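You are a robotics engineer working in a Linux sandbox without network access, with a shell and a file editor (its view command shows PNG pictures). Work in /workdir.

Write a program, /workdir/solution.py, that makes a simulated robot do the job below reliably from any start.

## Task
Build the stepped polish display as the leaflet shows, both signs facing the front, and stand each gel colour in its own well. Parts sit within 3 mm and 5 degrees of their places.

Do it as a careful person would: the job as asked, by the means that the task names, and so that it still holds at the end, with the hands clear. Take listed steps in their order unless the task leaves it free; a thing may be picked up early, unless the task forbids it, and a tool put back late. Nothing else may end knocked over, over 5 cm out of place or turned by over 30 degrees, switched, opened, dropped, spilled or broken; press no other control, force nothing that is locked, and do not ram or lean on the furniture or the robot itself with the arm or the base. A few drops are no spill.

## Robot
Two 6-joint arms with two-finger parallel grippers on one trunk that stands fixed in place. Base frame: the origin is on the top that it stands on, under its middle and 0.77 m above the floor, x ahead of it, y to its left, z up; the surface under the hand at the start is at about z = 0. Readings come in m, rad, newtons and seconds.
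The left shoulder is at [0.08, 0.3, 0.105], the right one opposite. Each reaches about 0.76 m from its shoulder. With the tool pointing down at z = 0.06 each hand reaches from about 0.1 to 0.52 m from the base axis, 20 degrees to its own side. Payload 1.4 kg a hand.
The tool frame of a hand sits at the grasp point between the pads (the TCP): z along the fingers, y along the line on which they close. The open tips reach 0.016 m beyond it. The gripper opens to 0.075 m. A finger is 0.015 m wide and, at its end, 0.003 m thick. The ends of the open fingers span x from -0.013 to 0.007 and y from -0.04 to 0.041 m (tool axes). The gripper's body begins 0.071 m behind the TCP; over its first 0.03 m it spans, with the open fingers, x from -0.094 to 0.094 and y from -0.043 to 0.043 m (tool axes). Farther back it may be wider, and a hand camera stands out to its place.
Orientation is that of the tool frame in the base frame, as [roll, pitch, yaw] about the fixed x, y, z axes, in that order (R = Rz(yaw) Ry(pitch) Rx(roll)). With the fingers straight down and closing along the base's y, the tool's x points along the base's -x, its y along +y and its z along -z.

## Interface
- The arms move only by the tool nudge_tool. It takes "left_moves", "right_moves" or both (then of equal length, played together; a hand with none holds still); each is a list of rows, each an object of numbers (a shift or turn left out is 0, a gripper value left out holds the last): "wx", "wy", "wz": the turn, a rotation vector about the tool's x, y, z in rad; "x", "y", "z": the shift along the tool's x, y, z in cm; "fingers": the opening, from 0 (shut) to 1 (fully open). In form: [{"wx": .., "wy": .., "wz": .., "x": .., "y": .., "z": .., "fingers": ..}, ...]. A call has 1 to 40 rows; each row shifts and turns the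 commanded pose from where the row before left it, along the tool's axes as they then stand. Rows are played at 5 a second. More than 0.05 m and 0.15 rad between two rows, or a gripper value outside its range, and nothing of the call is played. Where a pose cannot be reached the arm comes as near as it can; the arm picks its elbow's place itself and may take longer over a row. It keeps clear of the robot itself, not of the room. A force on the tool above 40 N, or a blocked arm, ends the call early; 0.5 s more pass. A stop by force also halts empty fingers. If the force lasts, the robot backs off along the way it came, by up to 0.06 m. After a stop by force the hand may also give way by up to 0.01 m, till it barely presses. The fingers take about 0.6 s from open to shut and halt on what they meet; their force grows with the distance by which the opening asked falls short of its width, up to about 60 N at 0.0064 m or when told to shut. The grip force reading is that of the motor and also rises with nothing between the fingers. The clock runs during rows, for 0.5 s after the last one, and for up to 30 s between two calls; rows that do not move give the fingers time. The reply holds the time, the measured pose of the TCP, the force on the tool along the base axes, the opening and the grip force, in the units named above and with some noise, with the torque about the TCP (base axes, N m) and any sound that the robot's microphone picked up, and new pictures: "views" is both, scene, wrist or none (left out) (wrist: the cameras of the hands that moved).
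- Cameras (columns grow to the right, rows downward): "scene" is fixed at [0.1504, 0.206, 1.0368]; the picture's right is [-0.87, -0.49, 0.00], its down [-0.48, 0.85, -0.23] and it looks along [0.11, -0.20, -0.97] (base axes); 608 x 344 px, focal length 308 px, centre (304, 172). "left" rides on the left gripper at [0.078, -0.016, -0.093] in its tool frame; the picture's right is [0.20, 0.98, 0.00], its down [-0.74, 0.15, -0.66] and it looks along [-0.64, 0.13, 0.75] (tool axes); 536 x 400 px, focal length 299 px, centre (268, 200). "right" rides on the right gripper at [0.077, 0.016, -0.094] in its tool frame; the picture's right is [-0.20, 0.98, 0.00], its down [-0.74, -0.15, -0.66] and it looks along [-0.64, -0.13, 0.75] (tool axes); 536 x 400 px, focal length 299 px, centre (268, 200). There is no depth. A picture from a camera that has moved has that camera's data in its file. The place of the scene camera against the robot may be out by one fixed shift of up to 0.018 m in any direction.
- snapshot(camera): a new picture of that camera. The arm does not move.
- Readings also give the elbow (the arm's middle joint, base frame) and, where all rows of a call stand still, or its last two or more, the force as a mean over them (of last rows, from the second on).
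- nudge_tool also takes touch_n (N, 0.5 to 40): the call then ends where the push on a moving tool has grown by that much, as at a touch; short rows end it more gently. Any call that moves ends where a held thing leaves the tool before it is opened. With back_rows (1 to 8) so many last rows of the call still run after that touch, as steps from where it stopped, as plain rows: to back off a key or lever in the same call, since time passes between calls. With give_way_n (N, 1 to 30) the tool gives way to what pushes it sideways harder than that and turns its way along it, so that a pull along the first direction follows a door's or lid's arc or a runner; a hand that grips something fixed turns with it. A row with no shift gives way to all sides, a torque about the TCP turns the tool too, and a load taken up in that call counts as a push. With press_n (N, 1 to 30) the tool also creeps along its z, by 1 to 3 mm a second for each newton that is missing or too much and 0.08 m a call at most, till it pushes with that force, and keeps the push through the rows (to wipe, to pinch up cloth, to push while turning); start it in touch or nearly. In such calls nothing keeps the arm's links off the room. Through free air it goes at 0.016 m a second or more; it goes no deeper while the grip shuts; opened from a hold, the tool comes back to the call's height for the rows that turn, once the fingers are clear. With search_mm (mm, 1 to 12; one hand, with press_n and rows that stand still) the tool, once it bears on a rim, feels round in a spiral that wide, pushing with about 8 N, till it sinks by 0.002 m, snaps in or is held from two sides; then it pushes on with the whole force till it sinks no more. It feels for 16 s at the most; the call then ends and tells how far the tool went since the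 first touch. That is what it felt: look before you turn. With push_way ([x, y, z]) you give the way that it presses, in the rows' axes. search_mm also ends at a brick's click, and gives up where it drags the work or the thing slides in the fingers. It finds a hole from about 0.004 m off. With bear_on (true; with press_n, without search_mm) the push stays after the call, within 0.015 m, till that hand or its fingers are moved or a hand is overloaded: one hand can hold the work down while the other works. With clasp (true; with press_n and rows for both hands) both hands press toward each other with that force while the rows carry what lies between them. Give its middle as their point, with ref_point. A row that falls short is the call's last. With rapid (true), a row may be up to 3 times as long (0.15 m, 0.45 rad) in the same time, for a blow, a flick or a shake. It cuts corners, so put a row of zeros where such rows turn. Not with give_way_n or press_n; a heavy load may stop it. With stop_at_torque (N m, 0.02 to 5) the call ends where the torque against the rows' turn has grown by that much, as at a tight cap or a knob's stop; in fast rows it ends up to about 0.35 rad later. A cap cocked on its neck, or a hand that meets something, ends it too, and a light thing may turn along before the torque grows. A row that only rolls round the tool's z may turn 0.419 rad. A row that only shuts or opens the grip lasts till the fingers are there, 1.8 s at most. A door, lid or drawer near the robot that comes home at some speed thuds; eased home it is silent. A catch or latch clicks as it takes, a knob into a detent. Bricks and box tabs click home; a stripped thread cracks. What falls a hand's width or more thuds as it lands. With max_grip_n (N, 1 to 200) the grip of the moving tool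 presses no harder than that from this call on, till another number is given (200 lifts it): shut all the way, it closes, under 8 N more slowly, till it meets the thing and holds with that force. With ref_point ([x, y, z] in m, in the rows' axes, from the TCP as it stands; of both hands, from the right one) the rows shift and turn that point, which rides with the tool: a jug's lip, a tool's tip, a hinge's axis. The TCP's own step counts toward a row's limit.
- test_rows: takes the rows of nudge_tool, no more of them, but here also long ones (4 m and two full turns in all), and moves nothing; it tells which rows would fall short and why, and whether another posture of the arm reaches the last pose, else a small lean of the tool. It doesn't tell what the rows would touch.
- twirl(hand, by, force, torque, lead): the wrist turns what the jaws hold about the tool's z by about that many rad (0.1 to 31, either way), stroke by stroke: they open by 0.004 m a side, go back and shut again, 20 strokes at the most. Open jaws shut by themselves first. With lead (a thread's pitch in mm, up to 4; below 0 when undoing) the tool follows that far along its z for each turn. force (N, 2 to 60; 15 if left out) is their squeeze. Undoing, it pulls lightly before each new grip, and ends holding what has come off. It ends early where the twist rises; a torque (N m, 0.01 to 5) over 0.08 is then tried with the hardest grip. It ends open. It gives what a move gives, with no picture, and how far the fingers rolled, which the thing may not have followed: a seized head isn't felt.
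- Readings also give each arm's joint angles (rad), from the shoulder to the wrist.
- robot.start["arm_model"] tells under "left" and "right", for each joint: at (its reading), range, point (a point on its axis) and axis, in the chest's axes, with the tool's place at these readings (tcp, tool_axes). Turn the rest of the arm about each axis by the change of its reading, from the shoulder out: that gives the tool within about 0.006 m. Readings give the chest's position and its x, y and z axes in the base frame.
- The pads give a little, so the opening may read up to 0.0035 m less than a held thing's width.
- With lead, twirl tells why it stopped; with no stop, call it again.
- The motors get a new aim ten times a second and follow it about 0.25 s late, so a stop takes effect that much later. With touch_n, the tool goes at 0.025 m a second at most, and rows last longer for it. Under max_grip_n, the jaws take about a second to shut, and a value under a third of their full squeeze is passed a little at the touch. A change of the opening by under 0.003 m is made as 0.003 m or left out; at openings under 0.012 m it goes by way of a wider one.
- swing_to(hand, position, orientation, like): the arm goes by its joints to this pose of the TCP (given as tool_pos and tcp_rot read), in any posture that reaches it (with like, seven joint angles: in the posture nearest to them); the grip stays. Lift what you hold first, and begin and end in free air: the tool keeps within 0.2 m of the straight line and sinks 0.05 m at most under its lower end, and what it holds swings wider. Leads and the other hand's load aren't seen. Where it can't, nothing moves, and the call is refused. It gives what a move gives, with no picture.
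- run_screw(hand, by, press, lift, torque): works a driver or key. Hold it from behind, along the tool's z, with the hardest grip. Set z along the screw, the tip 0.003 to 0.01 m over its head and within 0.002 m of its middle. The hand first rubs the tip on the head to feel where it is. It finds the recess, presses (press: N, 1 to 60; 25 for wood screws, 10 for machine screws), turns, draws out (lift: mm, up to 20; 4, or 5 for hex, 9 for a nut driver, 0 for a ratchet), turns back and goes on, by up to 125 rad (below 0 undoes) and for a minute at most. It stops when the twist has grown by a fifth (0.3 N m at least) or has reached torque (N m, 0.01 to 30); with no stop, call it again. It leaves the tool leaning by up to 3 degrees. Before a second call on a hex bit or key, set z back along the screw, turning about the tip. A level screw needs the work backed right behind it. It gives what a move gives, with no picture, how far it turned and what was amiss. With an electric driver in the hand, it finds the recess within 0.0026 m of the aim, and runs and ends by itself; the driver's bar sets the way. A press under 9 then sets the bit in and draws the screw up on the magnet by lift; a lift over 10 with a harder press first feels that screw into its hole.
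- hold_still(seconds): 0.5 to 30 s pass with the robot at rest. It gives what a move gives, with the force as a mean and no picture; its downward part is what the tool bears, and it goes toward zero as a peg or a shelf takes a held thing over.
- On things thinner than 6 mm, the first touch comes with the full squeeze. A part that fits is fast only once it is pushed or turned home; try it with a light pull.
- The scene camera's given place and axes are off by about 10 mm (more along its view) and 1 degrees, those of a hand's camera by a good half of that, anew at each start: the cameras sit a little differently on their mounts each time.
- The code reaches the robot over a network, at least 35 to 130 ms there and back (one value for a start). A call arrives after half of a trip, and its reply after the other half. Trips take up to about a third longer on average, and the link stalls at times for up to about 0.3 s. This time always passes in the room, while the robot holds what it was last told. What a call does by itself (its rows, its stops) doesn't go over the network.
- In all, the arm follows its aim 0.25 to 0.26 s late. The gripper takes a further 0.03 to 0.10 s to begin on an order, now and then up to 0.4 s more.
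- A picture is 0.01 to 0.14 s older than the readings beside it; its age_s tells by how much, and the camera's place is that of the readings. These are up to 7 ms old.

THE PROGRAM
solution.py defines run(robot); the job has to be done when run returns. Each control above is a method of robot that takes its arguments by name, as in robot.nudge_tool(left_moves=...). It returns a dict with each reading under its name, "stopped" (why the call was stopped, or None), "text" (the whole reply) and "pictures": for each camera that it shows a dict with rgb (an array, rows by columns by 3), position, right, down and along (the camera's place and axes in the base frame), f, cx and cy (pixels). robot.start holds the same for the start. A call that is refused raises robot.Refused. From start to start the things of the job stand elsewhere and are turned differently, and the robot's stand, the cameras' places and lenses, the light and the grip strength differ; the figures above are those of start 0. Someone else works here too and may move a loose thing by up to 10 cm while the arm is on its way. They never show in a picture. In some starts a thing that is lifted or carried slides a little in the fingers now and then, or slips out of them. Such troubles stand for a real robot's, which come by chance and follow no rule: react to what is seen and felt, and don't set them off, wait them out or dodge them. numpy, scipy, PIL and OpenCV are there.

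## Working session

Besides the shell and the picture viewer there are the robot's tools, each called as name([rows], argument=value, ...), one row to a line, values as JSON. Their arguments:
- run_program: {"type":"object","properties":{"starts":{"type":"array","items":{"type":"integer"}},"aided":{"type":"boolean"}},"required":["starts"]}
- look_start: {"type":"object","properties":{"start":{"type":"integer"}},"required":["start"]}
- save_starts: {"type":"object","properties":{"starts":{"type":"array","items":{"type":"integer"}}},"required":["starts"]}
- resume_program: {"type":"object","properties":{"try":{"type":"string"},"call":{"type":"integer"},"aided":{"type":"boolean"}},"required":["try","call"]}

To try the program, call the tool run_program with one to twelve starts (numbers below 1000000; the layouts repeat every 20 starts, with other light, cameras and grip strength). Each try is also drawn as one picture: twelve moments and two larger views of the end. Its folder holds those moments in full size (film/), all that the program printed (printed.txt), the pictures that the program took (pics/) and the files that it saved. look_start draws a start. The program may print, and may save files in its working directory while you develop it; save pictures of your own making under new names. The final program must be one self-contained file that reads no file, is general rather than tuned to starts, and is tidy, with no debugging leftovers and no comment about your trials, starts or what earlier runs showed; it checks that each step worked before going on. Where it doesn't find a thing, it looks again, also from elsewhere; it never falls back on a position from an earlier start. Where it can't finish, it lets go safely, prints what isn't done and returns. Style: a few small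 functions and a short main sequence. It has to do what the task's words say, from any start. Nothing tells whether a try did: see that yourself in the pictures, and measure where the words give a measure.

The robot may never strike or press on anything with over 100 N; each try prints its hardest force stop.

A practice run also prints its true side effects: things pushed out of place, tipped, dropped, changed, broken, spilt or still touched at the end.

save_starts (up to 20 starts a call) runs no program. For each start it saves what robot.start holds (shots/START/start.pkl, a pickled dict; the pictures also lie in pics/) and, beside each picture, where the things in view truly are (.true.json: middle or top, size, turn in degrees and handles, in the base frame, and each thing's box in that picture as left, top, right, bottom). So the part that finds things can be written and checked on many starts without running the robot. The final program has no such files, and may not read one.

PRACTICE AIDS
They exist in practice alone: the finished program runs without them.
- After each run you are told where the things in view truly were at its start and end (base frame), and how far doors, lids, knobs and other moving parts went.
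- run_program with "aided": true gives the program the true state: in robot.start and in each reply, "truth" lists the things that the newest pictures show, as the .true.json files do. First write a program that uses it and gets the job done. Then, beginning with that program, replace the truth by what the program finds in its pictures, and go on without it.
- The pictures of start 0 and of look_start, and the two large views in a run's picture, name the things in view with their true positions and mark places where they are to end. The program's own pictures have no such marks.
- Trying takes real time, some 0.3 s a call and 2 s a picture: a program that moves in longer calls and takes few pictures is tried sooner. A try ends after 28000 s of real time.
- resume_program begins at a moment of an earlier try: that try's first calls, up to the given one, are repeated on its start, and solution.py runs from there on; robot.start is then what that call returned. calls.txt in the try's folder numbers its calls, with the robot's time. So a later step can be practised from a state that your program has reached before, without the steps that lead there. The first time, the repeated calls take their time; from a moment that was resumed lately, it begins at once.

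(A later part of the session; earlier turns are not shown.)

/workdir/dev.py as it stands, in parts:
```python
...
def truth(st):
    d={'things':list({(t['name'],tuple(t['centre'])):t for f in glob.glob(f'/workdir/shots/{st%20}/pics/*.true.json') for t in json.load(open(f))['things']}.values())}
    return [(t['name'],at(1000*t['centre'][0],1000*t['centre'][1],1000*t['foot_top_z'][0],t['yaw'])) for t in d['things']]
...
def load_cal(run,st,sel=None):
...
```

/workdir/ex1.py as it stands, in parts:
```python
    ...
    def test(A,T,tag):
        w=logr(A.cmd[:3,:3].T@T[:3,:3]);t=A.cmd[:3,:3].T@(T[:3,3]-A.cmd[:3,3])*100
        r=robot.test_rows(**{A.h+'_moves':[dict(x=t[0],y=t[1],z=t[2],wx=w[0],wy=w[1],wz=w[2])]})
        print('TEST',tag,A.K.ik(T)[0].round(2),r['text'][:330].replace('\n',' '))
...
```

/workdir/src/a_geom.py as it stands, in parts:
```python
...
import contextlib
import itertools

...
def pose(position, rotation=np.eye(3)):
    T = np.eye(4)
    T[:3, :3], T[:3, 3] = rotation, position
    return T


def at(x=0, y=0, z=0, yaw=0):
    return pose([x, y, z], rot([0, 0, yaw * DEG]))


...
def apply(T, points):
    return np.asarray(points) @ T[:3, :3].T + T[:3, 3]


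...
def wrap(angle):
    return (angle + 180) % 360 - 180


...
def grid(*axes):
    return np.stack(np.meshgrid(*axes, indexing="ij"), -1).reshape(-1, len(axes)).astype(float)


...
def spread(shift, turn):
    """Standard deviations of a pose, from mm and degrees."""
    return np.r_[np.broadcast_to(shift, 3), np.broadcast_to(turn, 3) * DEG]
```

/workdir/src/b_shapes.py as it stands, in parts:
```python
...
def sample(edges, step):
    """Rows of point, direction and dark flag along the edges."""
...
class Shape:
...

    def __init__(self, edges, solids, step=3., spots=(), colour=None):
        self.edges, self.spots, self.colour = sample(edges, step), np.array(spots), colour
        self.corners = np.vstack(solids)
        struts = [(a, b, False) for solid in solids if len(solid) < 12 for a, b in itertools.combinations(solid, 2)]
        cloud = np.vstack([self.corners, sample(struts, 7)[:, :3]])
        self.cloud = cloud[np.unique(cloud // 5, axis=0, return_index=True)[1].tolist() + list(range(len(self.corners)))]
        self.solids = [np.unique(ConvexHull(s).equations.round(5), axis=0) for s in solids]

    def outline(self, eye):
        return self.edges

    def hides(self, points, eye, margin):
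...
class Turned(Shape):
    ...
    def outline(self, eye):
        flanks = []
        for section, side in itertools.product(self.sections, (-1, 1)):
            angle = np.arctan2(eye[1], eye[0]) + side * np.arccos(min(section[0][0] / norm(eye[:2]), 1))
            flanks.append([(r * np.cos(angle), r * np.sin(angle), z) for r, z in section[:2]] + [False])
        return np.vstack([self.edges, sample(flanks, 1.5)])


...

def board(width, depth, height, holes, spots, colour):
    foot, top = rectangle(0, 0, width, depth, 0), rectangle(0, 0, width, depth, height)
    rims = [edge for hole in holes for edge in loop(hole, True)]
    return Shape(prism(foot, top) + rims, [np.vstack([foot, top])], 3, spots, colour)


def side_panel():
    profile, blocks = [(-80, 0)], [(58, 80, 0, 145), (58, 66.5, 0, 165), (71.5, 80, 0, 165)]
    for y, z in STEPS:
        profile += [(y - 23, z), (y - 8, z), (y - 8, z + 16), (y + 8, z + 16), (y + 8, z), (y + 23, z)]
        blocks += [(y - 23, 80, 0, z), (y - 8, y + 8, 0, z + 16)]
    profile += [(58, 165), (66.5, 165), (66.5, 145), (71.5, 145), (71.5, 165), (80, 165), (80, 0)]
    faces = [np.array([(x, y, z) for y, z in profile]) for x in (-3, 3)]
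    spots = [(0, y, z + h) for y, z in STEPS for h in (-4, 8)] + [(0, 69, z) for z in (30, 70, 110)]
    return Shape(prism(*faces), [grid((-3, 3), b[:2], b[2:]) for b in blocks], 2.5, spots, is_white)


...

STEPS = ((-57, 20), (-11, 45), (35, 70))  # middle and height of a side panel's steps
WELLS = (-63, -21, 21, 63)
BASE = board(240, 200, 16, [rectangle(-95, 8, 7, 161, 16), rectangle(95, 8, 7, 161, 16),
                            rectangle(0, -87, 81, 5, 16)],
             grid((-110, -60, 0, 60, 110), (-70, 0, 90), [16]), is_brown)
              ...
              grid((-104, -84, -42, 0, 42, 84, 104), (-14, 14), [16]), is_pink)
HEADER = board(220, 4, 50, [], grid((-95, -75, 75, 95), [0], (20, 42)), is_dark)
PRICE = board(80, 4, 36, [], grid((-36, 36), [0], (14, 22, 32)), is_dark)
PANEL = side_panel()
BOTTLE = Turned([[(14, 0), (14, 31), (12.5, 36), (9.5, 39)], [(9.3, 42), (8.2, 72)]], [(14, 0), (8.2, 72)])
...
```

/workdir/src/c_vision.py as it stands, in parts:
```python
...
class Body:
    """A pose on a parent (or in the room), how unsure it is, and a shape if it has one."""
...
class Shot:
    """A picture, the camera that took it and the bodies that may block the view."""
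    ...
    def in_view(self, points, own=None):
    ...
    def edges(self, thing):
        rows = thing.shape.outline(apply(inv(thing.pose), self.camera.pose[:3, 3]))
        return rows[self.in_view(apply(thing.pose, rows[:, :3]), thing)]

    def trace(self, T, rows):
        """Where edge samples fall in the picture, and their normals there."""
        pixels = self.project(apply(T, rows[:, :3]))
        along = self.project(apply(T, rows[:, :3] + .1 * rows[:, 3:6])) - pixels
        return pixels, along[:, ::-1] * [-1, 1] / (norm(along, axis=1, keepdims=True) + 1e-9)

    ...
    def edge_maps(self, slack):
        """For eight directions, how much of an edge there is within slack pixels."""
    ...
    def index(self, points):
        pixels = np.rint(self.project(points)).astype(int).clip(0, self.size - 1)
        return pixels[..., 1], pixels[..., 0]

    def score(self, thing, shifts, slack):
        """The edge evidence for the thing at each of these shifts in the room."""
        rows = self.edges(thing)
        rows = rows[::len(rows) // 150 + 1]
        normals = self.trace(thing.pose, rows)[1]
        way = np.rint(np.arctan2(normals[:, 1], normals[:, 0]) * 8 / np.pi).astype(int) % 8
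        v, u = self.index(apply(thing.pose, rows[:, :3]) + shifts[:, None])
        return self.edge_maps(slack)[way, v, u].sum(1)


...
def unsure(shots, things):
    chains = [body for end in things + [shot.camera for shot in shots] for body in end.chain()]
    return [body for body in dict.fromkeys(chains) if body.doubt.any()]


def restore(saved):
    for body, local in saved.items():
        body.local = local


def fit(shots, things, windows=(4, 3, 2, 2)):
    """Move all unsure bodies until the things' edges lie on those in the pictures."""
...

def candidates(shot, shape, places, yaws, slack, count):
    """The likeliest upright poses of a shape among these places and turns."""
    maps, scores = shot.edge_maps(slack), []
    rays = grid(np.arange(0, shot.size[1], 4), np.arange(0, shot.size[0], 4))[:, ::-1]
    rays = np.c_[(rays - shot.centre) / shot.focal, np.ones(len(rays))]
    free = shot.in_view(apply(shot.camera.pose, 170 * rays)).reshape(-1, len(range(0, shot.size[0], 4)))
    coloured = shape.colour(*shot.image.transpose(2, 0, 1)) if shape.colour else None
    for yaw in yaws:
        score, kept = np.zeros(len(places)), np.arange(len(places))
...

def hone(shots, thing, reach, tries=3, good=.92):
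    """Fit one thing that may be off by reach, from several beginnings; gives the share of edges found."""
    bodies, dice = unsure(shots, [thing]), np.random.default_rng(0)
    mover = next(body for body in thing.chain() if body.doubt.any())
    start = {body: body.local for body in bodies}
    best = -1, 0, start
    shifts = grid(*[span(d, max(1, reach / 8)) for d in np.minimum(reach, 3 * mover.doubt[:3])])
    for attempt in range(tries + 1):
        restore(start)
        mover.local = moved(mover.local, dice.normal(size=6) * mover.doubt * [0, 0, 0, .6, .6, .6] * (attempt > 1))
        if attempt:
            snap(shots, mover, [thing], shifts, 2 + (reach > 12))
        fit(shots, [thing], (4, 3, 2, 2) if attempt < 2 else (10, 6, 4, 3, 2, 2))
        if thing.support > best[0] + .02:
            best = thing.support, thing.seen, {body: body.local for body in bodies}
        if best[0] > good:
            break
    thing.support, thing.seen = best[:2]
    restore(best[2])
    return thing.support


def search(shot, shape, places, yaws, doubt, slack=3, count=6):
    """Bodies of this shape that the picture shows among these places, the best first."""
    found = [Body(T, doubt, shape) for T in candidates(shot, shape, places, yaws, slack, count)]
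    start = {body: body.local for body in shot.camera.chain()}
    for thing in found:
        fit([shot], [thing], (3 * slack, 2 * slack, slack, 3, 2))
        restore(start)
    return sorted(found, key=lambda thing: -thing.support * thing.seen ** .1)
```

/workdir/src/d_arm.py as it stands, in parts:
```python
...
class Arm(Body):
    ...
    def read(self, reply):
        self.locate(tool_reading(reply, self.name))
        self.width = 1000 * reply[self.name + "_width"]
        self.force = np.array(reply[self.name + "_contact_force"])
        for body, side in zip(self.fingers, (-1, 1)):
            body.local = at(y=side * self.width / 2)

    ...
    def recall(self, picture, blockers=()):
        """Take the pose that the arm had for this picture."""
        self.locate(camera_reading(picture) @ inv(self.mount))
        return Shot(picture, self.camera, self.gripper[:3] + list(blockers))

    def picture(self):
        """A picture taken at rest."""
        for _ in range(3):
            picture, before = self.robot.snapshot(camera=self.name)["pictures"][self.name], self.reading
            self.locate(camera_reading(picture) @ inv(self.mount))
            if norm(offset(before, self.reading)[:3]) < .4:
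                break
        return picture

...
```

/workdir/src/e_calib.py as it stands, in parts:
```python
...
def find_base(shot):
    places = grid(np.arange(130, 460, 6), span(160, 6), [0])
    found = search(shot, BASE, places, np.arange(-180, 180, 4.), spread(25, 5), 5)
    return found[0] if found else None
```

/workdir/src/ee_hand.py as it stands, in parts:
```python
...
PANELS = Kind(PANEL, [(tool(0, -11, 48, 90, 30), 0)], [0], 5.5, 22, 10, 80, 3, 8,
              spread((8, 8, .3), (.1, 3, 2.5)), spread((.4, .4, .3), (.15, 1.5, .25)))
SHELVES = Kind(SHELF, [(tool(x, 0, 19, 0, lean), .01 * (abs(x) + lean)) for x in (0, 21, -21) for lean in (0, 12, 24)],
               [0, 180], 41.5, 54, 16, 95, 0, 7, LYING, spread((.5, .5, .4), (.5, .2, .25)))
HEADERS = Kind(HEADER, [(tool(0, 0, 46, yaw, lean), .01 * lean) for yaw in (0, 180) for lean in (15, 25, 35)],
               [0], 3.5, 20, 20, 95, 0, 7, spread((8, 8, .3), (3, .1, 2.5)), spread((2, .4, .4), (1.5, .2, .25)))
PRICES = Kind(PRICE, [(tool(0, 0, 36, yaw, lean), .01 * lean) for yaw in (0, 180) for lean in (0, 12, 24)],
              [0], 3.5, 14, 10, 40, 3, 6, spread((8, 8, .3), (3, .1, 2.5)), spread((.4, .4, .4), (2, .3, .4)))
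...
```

View /workdir/v/m.png

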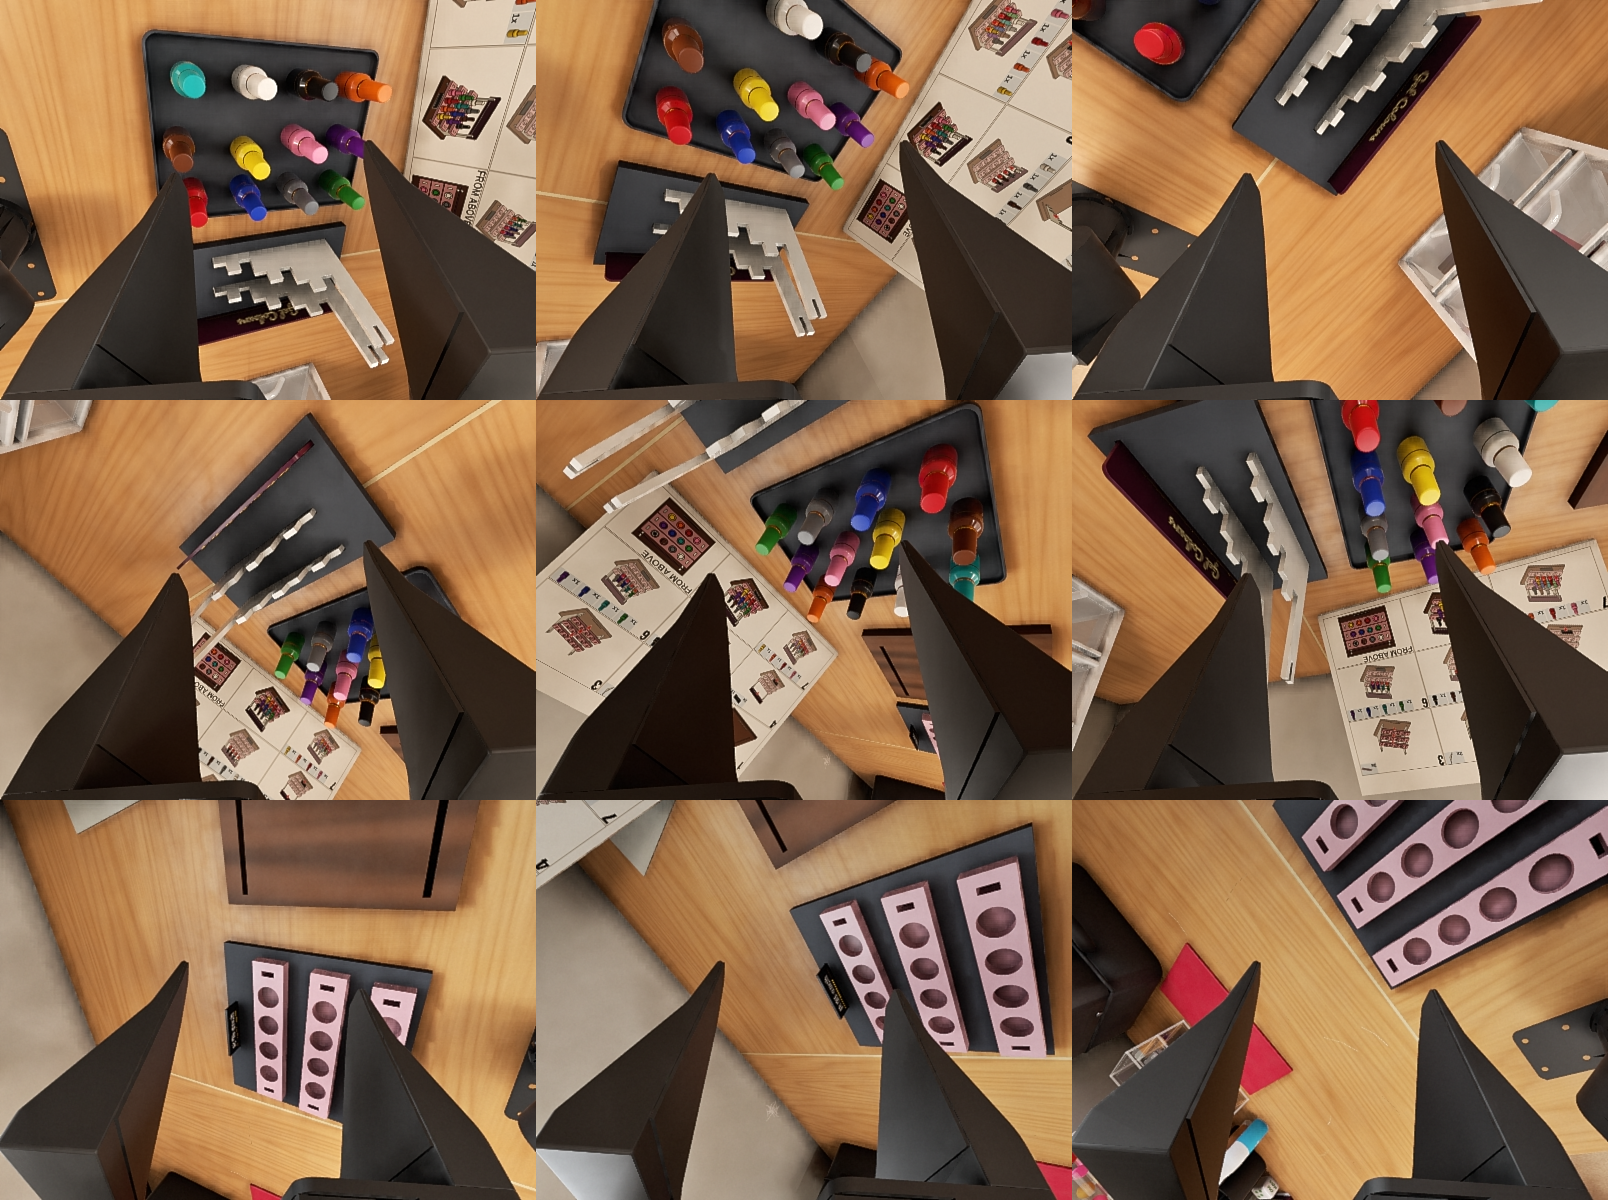

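```bash
cd /workdir && python3 - <<'E'
s=open('src/c_vision.py').read()
a=s.index('def candidates(');b=s.index('def hone(')
s=s[:a]+'''def likeness(shots, shape, places, yaw, slack):
    """How much of the shape's colour and outline the pictures show, at each of these places."""
    turn, score = at(yaw=yaw), np.zeros(len(places))
    if shape.colour:
        spots = apply(turn, shape.spots) + places[:, None]
        hits, shown = np.sum([shot.gather(shot.coloured(shape.colour), spots) for shot in shots], 0)
        likely = hits > .55 * np.maximum(shown, .4 * len(shape.spots) * len(shots) ** .5)
    else:
        likely = np.ones(len(places), bool)
    tiles = places[:, :2] // 70 @ [1, 100]
    for tile in np.unique(tiles[likely]):
        kept, found = likely & (tiles == tile), []
        T = at(*places[kept].mean(0), yaw)
        for shot in shots:
            eye = apply(inv(T), shot.camera.pose[:3, 3])
            rows = shape.outline(eye)
            rows = rows[::len(rows) // 200 + 1]
            rows = rows[~shape.hides(rows[:, :3], eye, -.15)]
            points = apply(turn, rows[:, :3]) + places[kept, None]
            found.append(shot.gather(shot.edge_maps(slack), points, shot.ways(T, rows)) / len(rows))
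        hits, shown = np.sum(found, 0)
        score[kept] = hits / (.7 * shown + .3 * len(shots) ** .5)
    return score


def search(shots, shape, places, yaws, doubt, slack, count):
    """Upright bodies of this shape that the pictures may show among these places, the best first."""
    scores, found = np.array([likeness(shots, shape, places, yaw, slack) for yaw in yaws]), []
    start = {body: body.local for body in unsure(shots, [])}
    while len(found) < count and scores.max() > .15:
        i, j = np.unravel_index(scores.argmax(), scores.shape)
        found.append(Body(at(*places[j], yaws[i]), doubt, shape))
        found[-1].likeness = scores.max()
        scores[np.ix_(abs(wrap(yaws - yaws[i])) < 12, norm(places - places[j], axis=1) < 14)] = 0
        fit(shots, found[-1:], (3 * slack, 2 * slack, slack, 3, 2))
        restore(start)
    return sorted(found, key=lambda thing: -thing.support * thing.seen ** .1)


'''+s[b:s.index('def search(shot, shape')].rstrip()+'\n'
s=s.replace('''    def score(self, thing, shifts, slack):
        """The edge evidence for the thing at each of these shifts in the room."""
        rows = self.edges(thing)
        rows = rows[::len(rows) // 150 + 1]
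        normals = self.trace(thing.pose, rows)[1]
        way = np.rint(np.arctan2(normals[:, 1], normals[:, 0]) * 8 / np.pi).astype(int) % 8
        v, u = self.index(apply(thing.pose, rows[:, :3]) + shifts[:, None])
        return self.edge_maps(slack)[way, v, u].sum(1)
''','''    def ways(self, T, rows):
        """Which of the eight edge maps each edge sample belongs to."""
        normals = self.trace(T, rows)[1]
        return np.rint(np.arctan2(normals[:, 1], normals[:, 0]) * 8 / np.pi).astype(int) % 8

    def coloured(self, test):
        if test not in self.maps:
            self.maps[test] = test(*self.image.transpose(2, 0, 1))
        return self.maps[test]

    @functools.cached_property
    def free(self):
        """For every fourth pixel, whether it looks past the hand."""
        rows, columns = np.arange(0, self.size[1], 4), np.arange(0, self.size[0], 4)
        rays = (grid(rows, columns)[:, ::-1] - self.centre) / self.focal
        return self.in_view(apply(self.camera.pose, 170 * np.c_[rays, np.ones(len(rays))])).reshape(len(rows), -1)

    def gather(self, maps, points, *layers):
        """For each set of points, the sum of the maps' values there and how many of them are in view."""
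        v, u = self.index(points)
        shown = self.free[v // 4, u // 4]
        return np.array([(maps[(*layers, v, u)] * shown).sum(1), shown.sum(1)])

    def score(self, thing, shifts, slack):
        """The edge evidence for the thing at each of these shifts in the room."""
        rows = self.edges(thing)
        rows = rows[::len(rows) // 150 + 1]
        v, u = self.index(apply(thing.pose, rows[:, :3]) + shifts[:, None])
        return self.edge_maps(slack)[self.ways(thing.pose, rows), v, u].sum(1)
''')
s=s.replace('''        return rows[self.in_view(apply(thing.pose, rows[:, :3]), thing)]''','''        points = apply(thing.pose, rows[:, :3])
        return rows[self.in_view(points, thing) & (points[:, 2] > thing.shape.sunk)]''')
open('src/c_vision.py','w').write(s)
s=open('src/a_geom.py').read()
s=s.replace("import itertools","import functools\nimport itertools")
open('src/a_geom.py','w').write(s)
s=open('src/e_calib.py').read()
s=s.replace("search(shot, BASE, places, np.arange(-180, 180, 4.), spread(25, 5), 5)","search([shot], BASE, places, np.arange(-180, 180, 4.), spread(25, 5), 5, 6)")
open('src/e_calib.py','w').write(s)
s=open('src/b_shapes.py').read()
s=s.replace('''spots=(), colour=None):
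        self.edges, self.spots, self.colour = sample(edges, step), np.array(spots), colour''','''spots=(), colour=None, sunk=-np.inf):
        self.edges, self.spots, self.colour = sample(edges, step), np.array(spots), colour
        self.sunk = sunk  # below this height the edges are inside a rack''')
s=s.replace("def board(width, depth, height, holes, spots, colour):","def board(width, depth, height, holes, *looks):").replace("[np.vstack([foot, top])], 3, spots, colour)","[np.vstack([foot, top])], 3, *looks)")
s=s.replace("2.5, spots, is_white)","2.5, spots, is_white, RACK)").replace("(20, 42)), is_dark)","(20, 42)), is_dark, RACK)").replace("(14, 22, 32)), is_dark)","(14, 22, 32)), is_dark, RACK)")
s=s.replace("STEPS = (","RACK = 13\nSTEPS = (")
open('src/b_shapes.py','w').write(s)
s=open('src/d_arm.py').read()
s=s.replace('''    def picture(self):''','''    def still(self, picture):
        """A shot that stays where it was taken when the arm moves on."""
        self.recall(picture)
        hand = Body(self.pose, self.doubt)
        return Shot(picture, Body(self.camera.local, parent=hand),
                    [Body(body.local, shape=body.shape, parent=hand) for body in self.gripper[:3]])

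    def picture(self):''')
open('src/d_arm.py','w').write(s)
E
cat > f1.py <<'E'
exec(open('dev.py').read())
K={'panel':(PANELS,'right',4,np.arange(-180,180,5.),2,'side panel'),'shelf':(SHELVES,'left',12,np.arange(0,180,4.),3,'bottle shelf'),
'header':(HEADERS,'right',4,np.arange(0,180,3.),1,'header sign'),'price':(PRICES,'left',4,np.arange(0,180,6.),1,'price sign'),
'bottle':(PANELS._replace(shape=BOTTLE,loose=spread((6,6,.5),0)),'right',4,np.zeros(1),12,'gel')}
for what in sys.argv[1].split(','):
  kind,side,z,yaws,n,name=K[what]
  for st in map(int,sys.argv[2:] or (101,102,104,106,108,109,113)):
    arms,log,base=load_cal(20,st);arm=arms[side=='right'];arm.doubt=spread(1.5,.35)
    shots=[arm.still(p) for p in log[side][6:]]
    t=time.time()
    step=4 if what=='bottle' else 6
    places=grid(np.arange(130,500,step),arm.side*np.arange(100,640,step),[z])
    f=search(shots,kind.shape,places,yaws,kind.loose,3,n+4)
    T=[t for nm,t in truth(st) if name in nm]
    print(what,st,'%.1fs'%(time.time()-t),*['[%.2f %.2f n%d e%.0f]'%(b.likeness,b.support,b.seen,min(norm((b.pose-t)[:3,3]) for t in T)) for b in f])
E
export OMP_NUM_THREADS=1; python3 f1.py panel,header > v/a.txt & python3 f1.py shelf,price > v/b.txt; wait; cat v/a.txt v/b.txt; python3 f1.py bottle 101 104 108
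```

```text
panel 101 10.9s [0.86 0.92 n1146 e1] [0.83 0.49 n2069 e306] [0.82 0.47 n1839 e262] [0.82 0.47 n1751 e289] [0.84 0.45 n1828 e272] [0.83 0.41 n1927 e269]
panel 102 7.3s [0.95 0.92 n1241 e1] [0.86 0.88 n1391 e1] [0.80 0.46 n1561 e262] [0.79 0.42 n1585 e255] [0.80 0.41 n1779 e256] [0.79 0.37 n1883 e237]
panel 104 7.2s [0.89 0.87 n1143 e2] [0.95 0.82 n1518 e3] [0.74 0.50 n1046 e18] [0.74 0.47 n1433 e24] [0.77 0.42 n1483 e13] [0.76 0.39 n1531 e9]
panel 106 6.7s [0.90 0.85 n1778 e1] [0.86 0.82 n1375 e1] [0.73 0.49 n1775 e12] [0.74 0.39 n1859 e18] [0.71 0.35 n1642 e258] [0.74 0.32 n1218 e310]
panel 108 3.8s [0.91 0.72 n1469 e2] [0.93 0.59 n1889 e6] [0.74 0.40 n1504 e34] [0.69 0.37 n1671 e7] [0.75 0.34 n1909 e16] [0.69 0.30 n1857 e18]
panel 109 7.0s [0.99 0.90 n1758 e0] [0.93 0.85 n1466 e1] [0.76 0.48 n1548 e15] [0.76 0.47 n1481 e232] [0.78 0.45 n1822 e20] [0.77 0.35 n1610 e239]
panel 113 5.2s [0.97 0.87 n1354 e2] [0.91 0.82 n1317 e1] [0.69 0.47 n1190 e135] [0.70 0.45 n1335 e14] [0.70 0.43 n1383 e25] [0.70 0.35 n1559 e224]
header 101 2.5s [0.80 0.50 n883 e330] [0.81 0.50 n885 e273] [0.81 0.46 n906 e297] [0.81 0.45 n876 e296] [0.80 0.44 n914 e293]
header 102 3.0s [0.86 0.78 n396 e29] [0.90 0.78 n398 e29] [0.82 0.74 n371 e43] [0.84 0.72 n429 e14] [0.85 0.47 n775 e351]
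header 104 2.1s [0.96 0.86 n607 e2] [0.86 0.78 n575 e16] [0.86 0.68 n567 e15] [0.97 0.57 n581 e4] [0.71 0.42 n791 e167]
header 106 3.2s [0.71 0.72 n371 e70] [0.71 0.68 n462 e10] [0.72 0.57 n425 e38] [0.80 0.50 n401 e43] [0.74 0.43 n696 e340]
header 108 3.9s [0.99 0.81 n636 e2] [0.89 0.78 n639 e17] [0.91 0.66 n593 e17] [0.79 0.51 n622 e5] [0.84 0.44 n570 e36]
header 109 2.7s [0.95 0.77 n591 e3] [0.86 0.79 n436 e78] [0.87 0.72 n497 e51] [0.87 0.64 n617 e12] [0.93 0.58 n531 e28]
header 113 2.6s [0.81 0.62 n405 e5] [0.78 0.56 n373 e36] [0.78 0.53 n368 e38] [0.81 0.51 n412 e4] [0.79 0.34 n597 e140]
shelf 101 3.2s [1.06 0.98 n1729 e0] [0.79 0.98 n1012 e2] [0.89 0.93 n1136 e1] [0.87 0.78 n1479 e42] [0.86 0.71 n1897 e42] [0.78 0.61 n1646 e19] [0.79 0.59 n1808 e20]
shelf 102 2.9s [1.08 0.98 n1937 e1] [0.98 0.98 n1557 e2] [0.93 0.99 n1179 e1] [0.83 0.78 n1122 e43] [0.91 0.74 n1902 e43] [0.91 0.73 n1927 e41] [0.86 0.71 n1599 e41]
shelf 104 2.9s [1.11 0.99 n1999 e1] [1.11 0.99 n2005 e2] [0.96 0.96 n1226 e2] [0.93 0.78 n1818 e43] [0.90 0.74 n2083 e41] [0.89 0.74 n1920 e41] [0.85 0.69 n2081 e44]
shelf 106 2.7s [1.06 0.95 n2015 e2] [0.97 0.96 n1611 e2] [0.91 0.92 n1218 e2] [0.87 0.73 n1884 e44] [0.83 0.71 n1992 e41] [0.81 0.63 n1628 e44] [0.82 0.57 n2042 e18]
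shelf 108 2.5s [1.12 0.99 n1997 e2] [1.12 0.98 n1955 e2] [1.00 0.93 n1552 e2] [0.89 0.75 n1950 e40] [0.91 0.73 n2019 e44] [0.89 0.73 n1953 e41] [0.88 0.71 n1871 e43]
shelf 109 2.2s [1.11 0.98 n2082 e1] [1.02 0.94 n1606 e0] [0.85 0.69 n1499 e42] [0.82 0.68 n1599 e42] [0.81 0.62 n2093 e38] [0.82 0.61 n2039 e22] [0.88 0.37 n2090 e6]
shelf 113 2.8s [1.11 0.99 n1817 e2] [1.04 0.98 n1508 e2] [1.01 0.96 n1229 e2] [0.93 0.80 n1581 e41] [0.86 0.82 n1221 e41] [0.90 0.73 n2008 e43] [0.86 0.39 n1712 e14]
price 101 1.5s [1.05 0.76 n393 e0] [0.99 0.57 n401 e3] [0.98 0.55 n394 e9] [0.90 0.54 n394 e11] [0.86 0.44 n376 e107]
price 102 1.5s [1.08 0.77 n415 e2] [0.94 0.58 n400 e83] [1.03 0.55 n406 e3] [0.93 0.55 n395 e91] [0.98 0.49 n406 e7]
price 104 1.4s [1.09 0.72 n406 e1] [1.02 0.63 n415 e2] [0.94 0.60 n293 e233] [1.00 0.55 n415 e6] [0.95 0.45 n407 e13]
price 106 1.6s [1.03 0.62 n427 e3] [0.91 0.57 n430 e87] [0.97 0.49 n424 e3] [0.90 0.46 n455 e82] [0.96 0.42 n400 e3]
price 108 1.7s [1.10 0.69 n407 e1] [1.02 0.59 n407 e2] [1.01 0.57 n407 e6] [0.93 0.56 n415 e11] [0.94 0.52 n415 e12]
price 109 1.5s [1.09 0.62 n415 e1] [1.04 0.62 n406 e0] [0.94 0.54 n415 e16] [1.03 0.51 n406 e4] [0.94 0.39 n357 e241]
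price 113 1.7s [1.11 0.72 n415 e3] [1.06 0.60 n406 e3] [1.03 0.57 n407 e6] [0.96 0.56 n355 e162] [0.99 0.55 n370 e169]
bottle 101 1.8s [1.08 0.91 n584 e1] [1.08 0.88 n640 e1] [0.99 0.86 n614 e50] [0.94 0.92 n307 e2] [1.05 0.83 n655 e2] [0.95 0.83 n458 e3] [0.96 0.85 n369 e2] [1.02 0.75 n497 e57] [1.01 0.62 n641 e89] [0.98 0.60 n655 e95] [1.02 0.59 n655 e107] [0.95 0.60 n529 e116] [0.94 0.58 n656 e105] [0.94 0.57 n655 e134] [0.94 0.56 n555 e166] [0.94 0.54 n616 e139]
bottle 104 1.9s [1.05 0.91 n549 e3] [1.07 0.91 n523 e2] [1.06 0.89 n609 e2] [0.97 0.90 n463 e57] [1.03 0.86 n625 e56] [1.06 0.86 n654 e3] [1.01 0.87 n466 e2] [1.00 0.87 n395 e3] [1.11 0.82 n618 e2] [1.00 0.79 n536 e3] [1.01 0.78 n493 e45] [1.06 0.70 n506 e56] [0.79 0.46 n641 e52] [0.81 0.45 n655 e18] [0.81 0.44 n646 e42] [0.81 0.44 n623 e29]
bottle 108 2.1s [1.02 0.96 n437 e56] [1.10 0.90 n589 e2] [0.99 0.89 n654 e58] [1.06 0.89 n654 e1] [1.10 0.89 n616 e1] [1.07 0.88 n634 e1] [1.08 0.89 n552 e2] [0.97 0.90 n409 e58] [1.05 0.87 n597 e1] [0.76 0.95 n217 e2] [0.99 0.85 n541 e1] [1.04 0.77 n595 e56] [0.80 0.54 n568 e19] [0.79 0.43 n612 e29] [0.81 0.39 n618 e26] [0.77 0.38 n653 e42]
```

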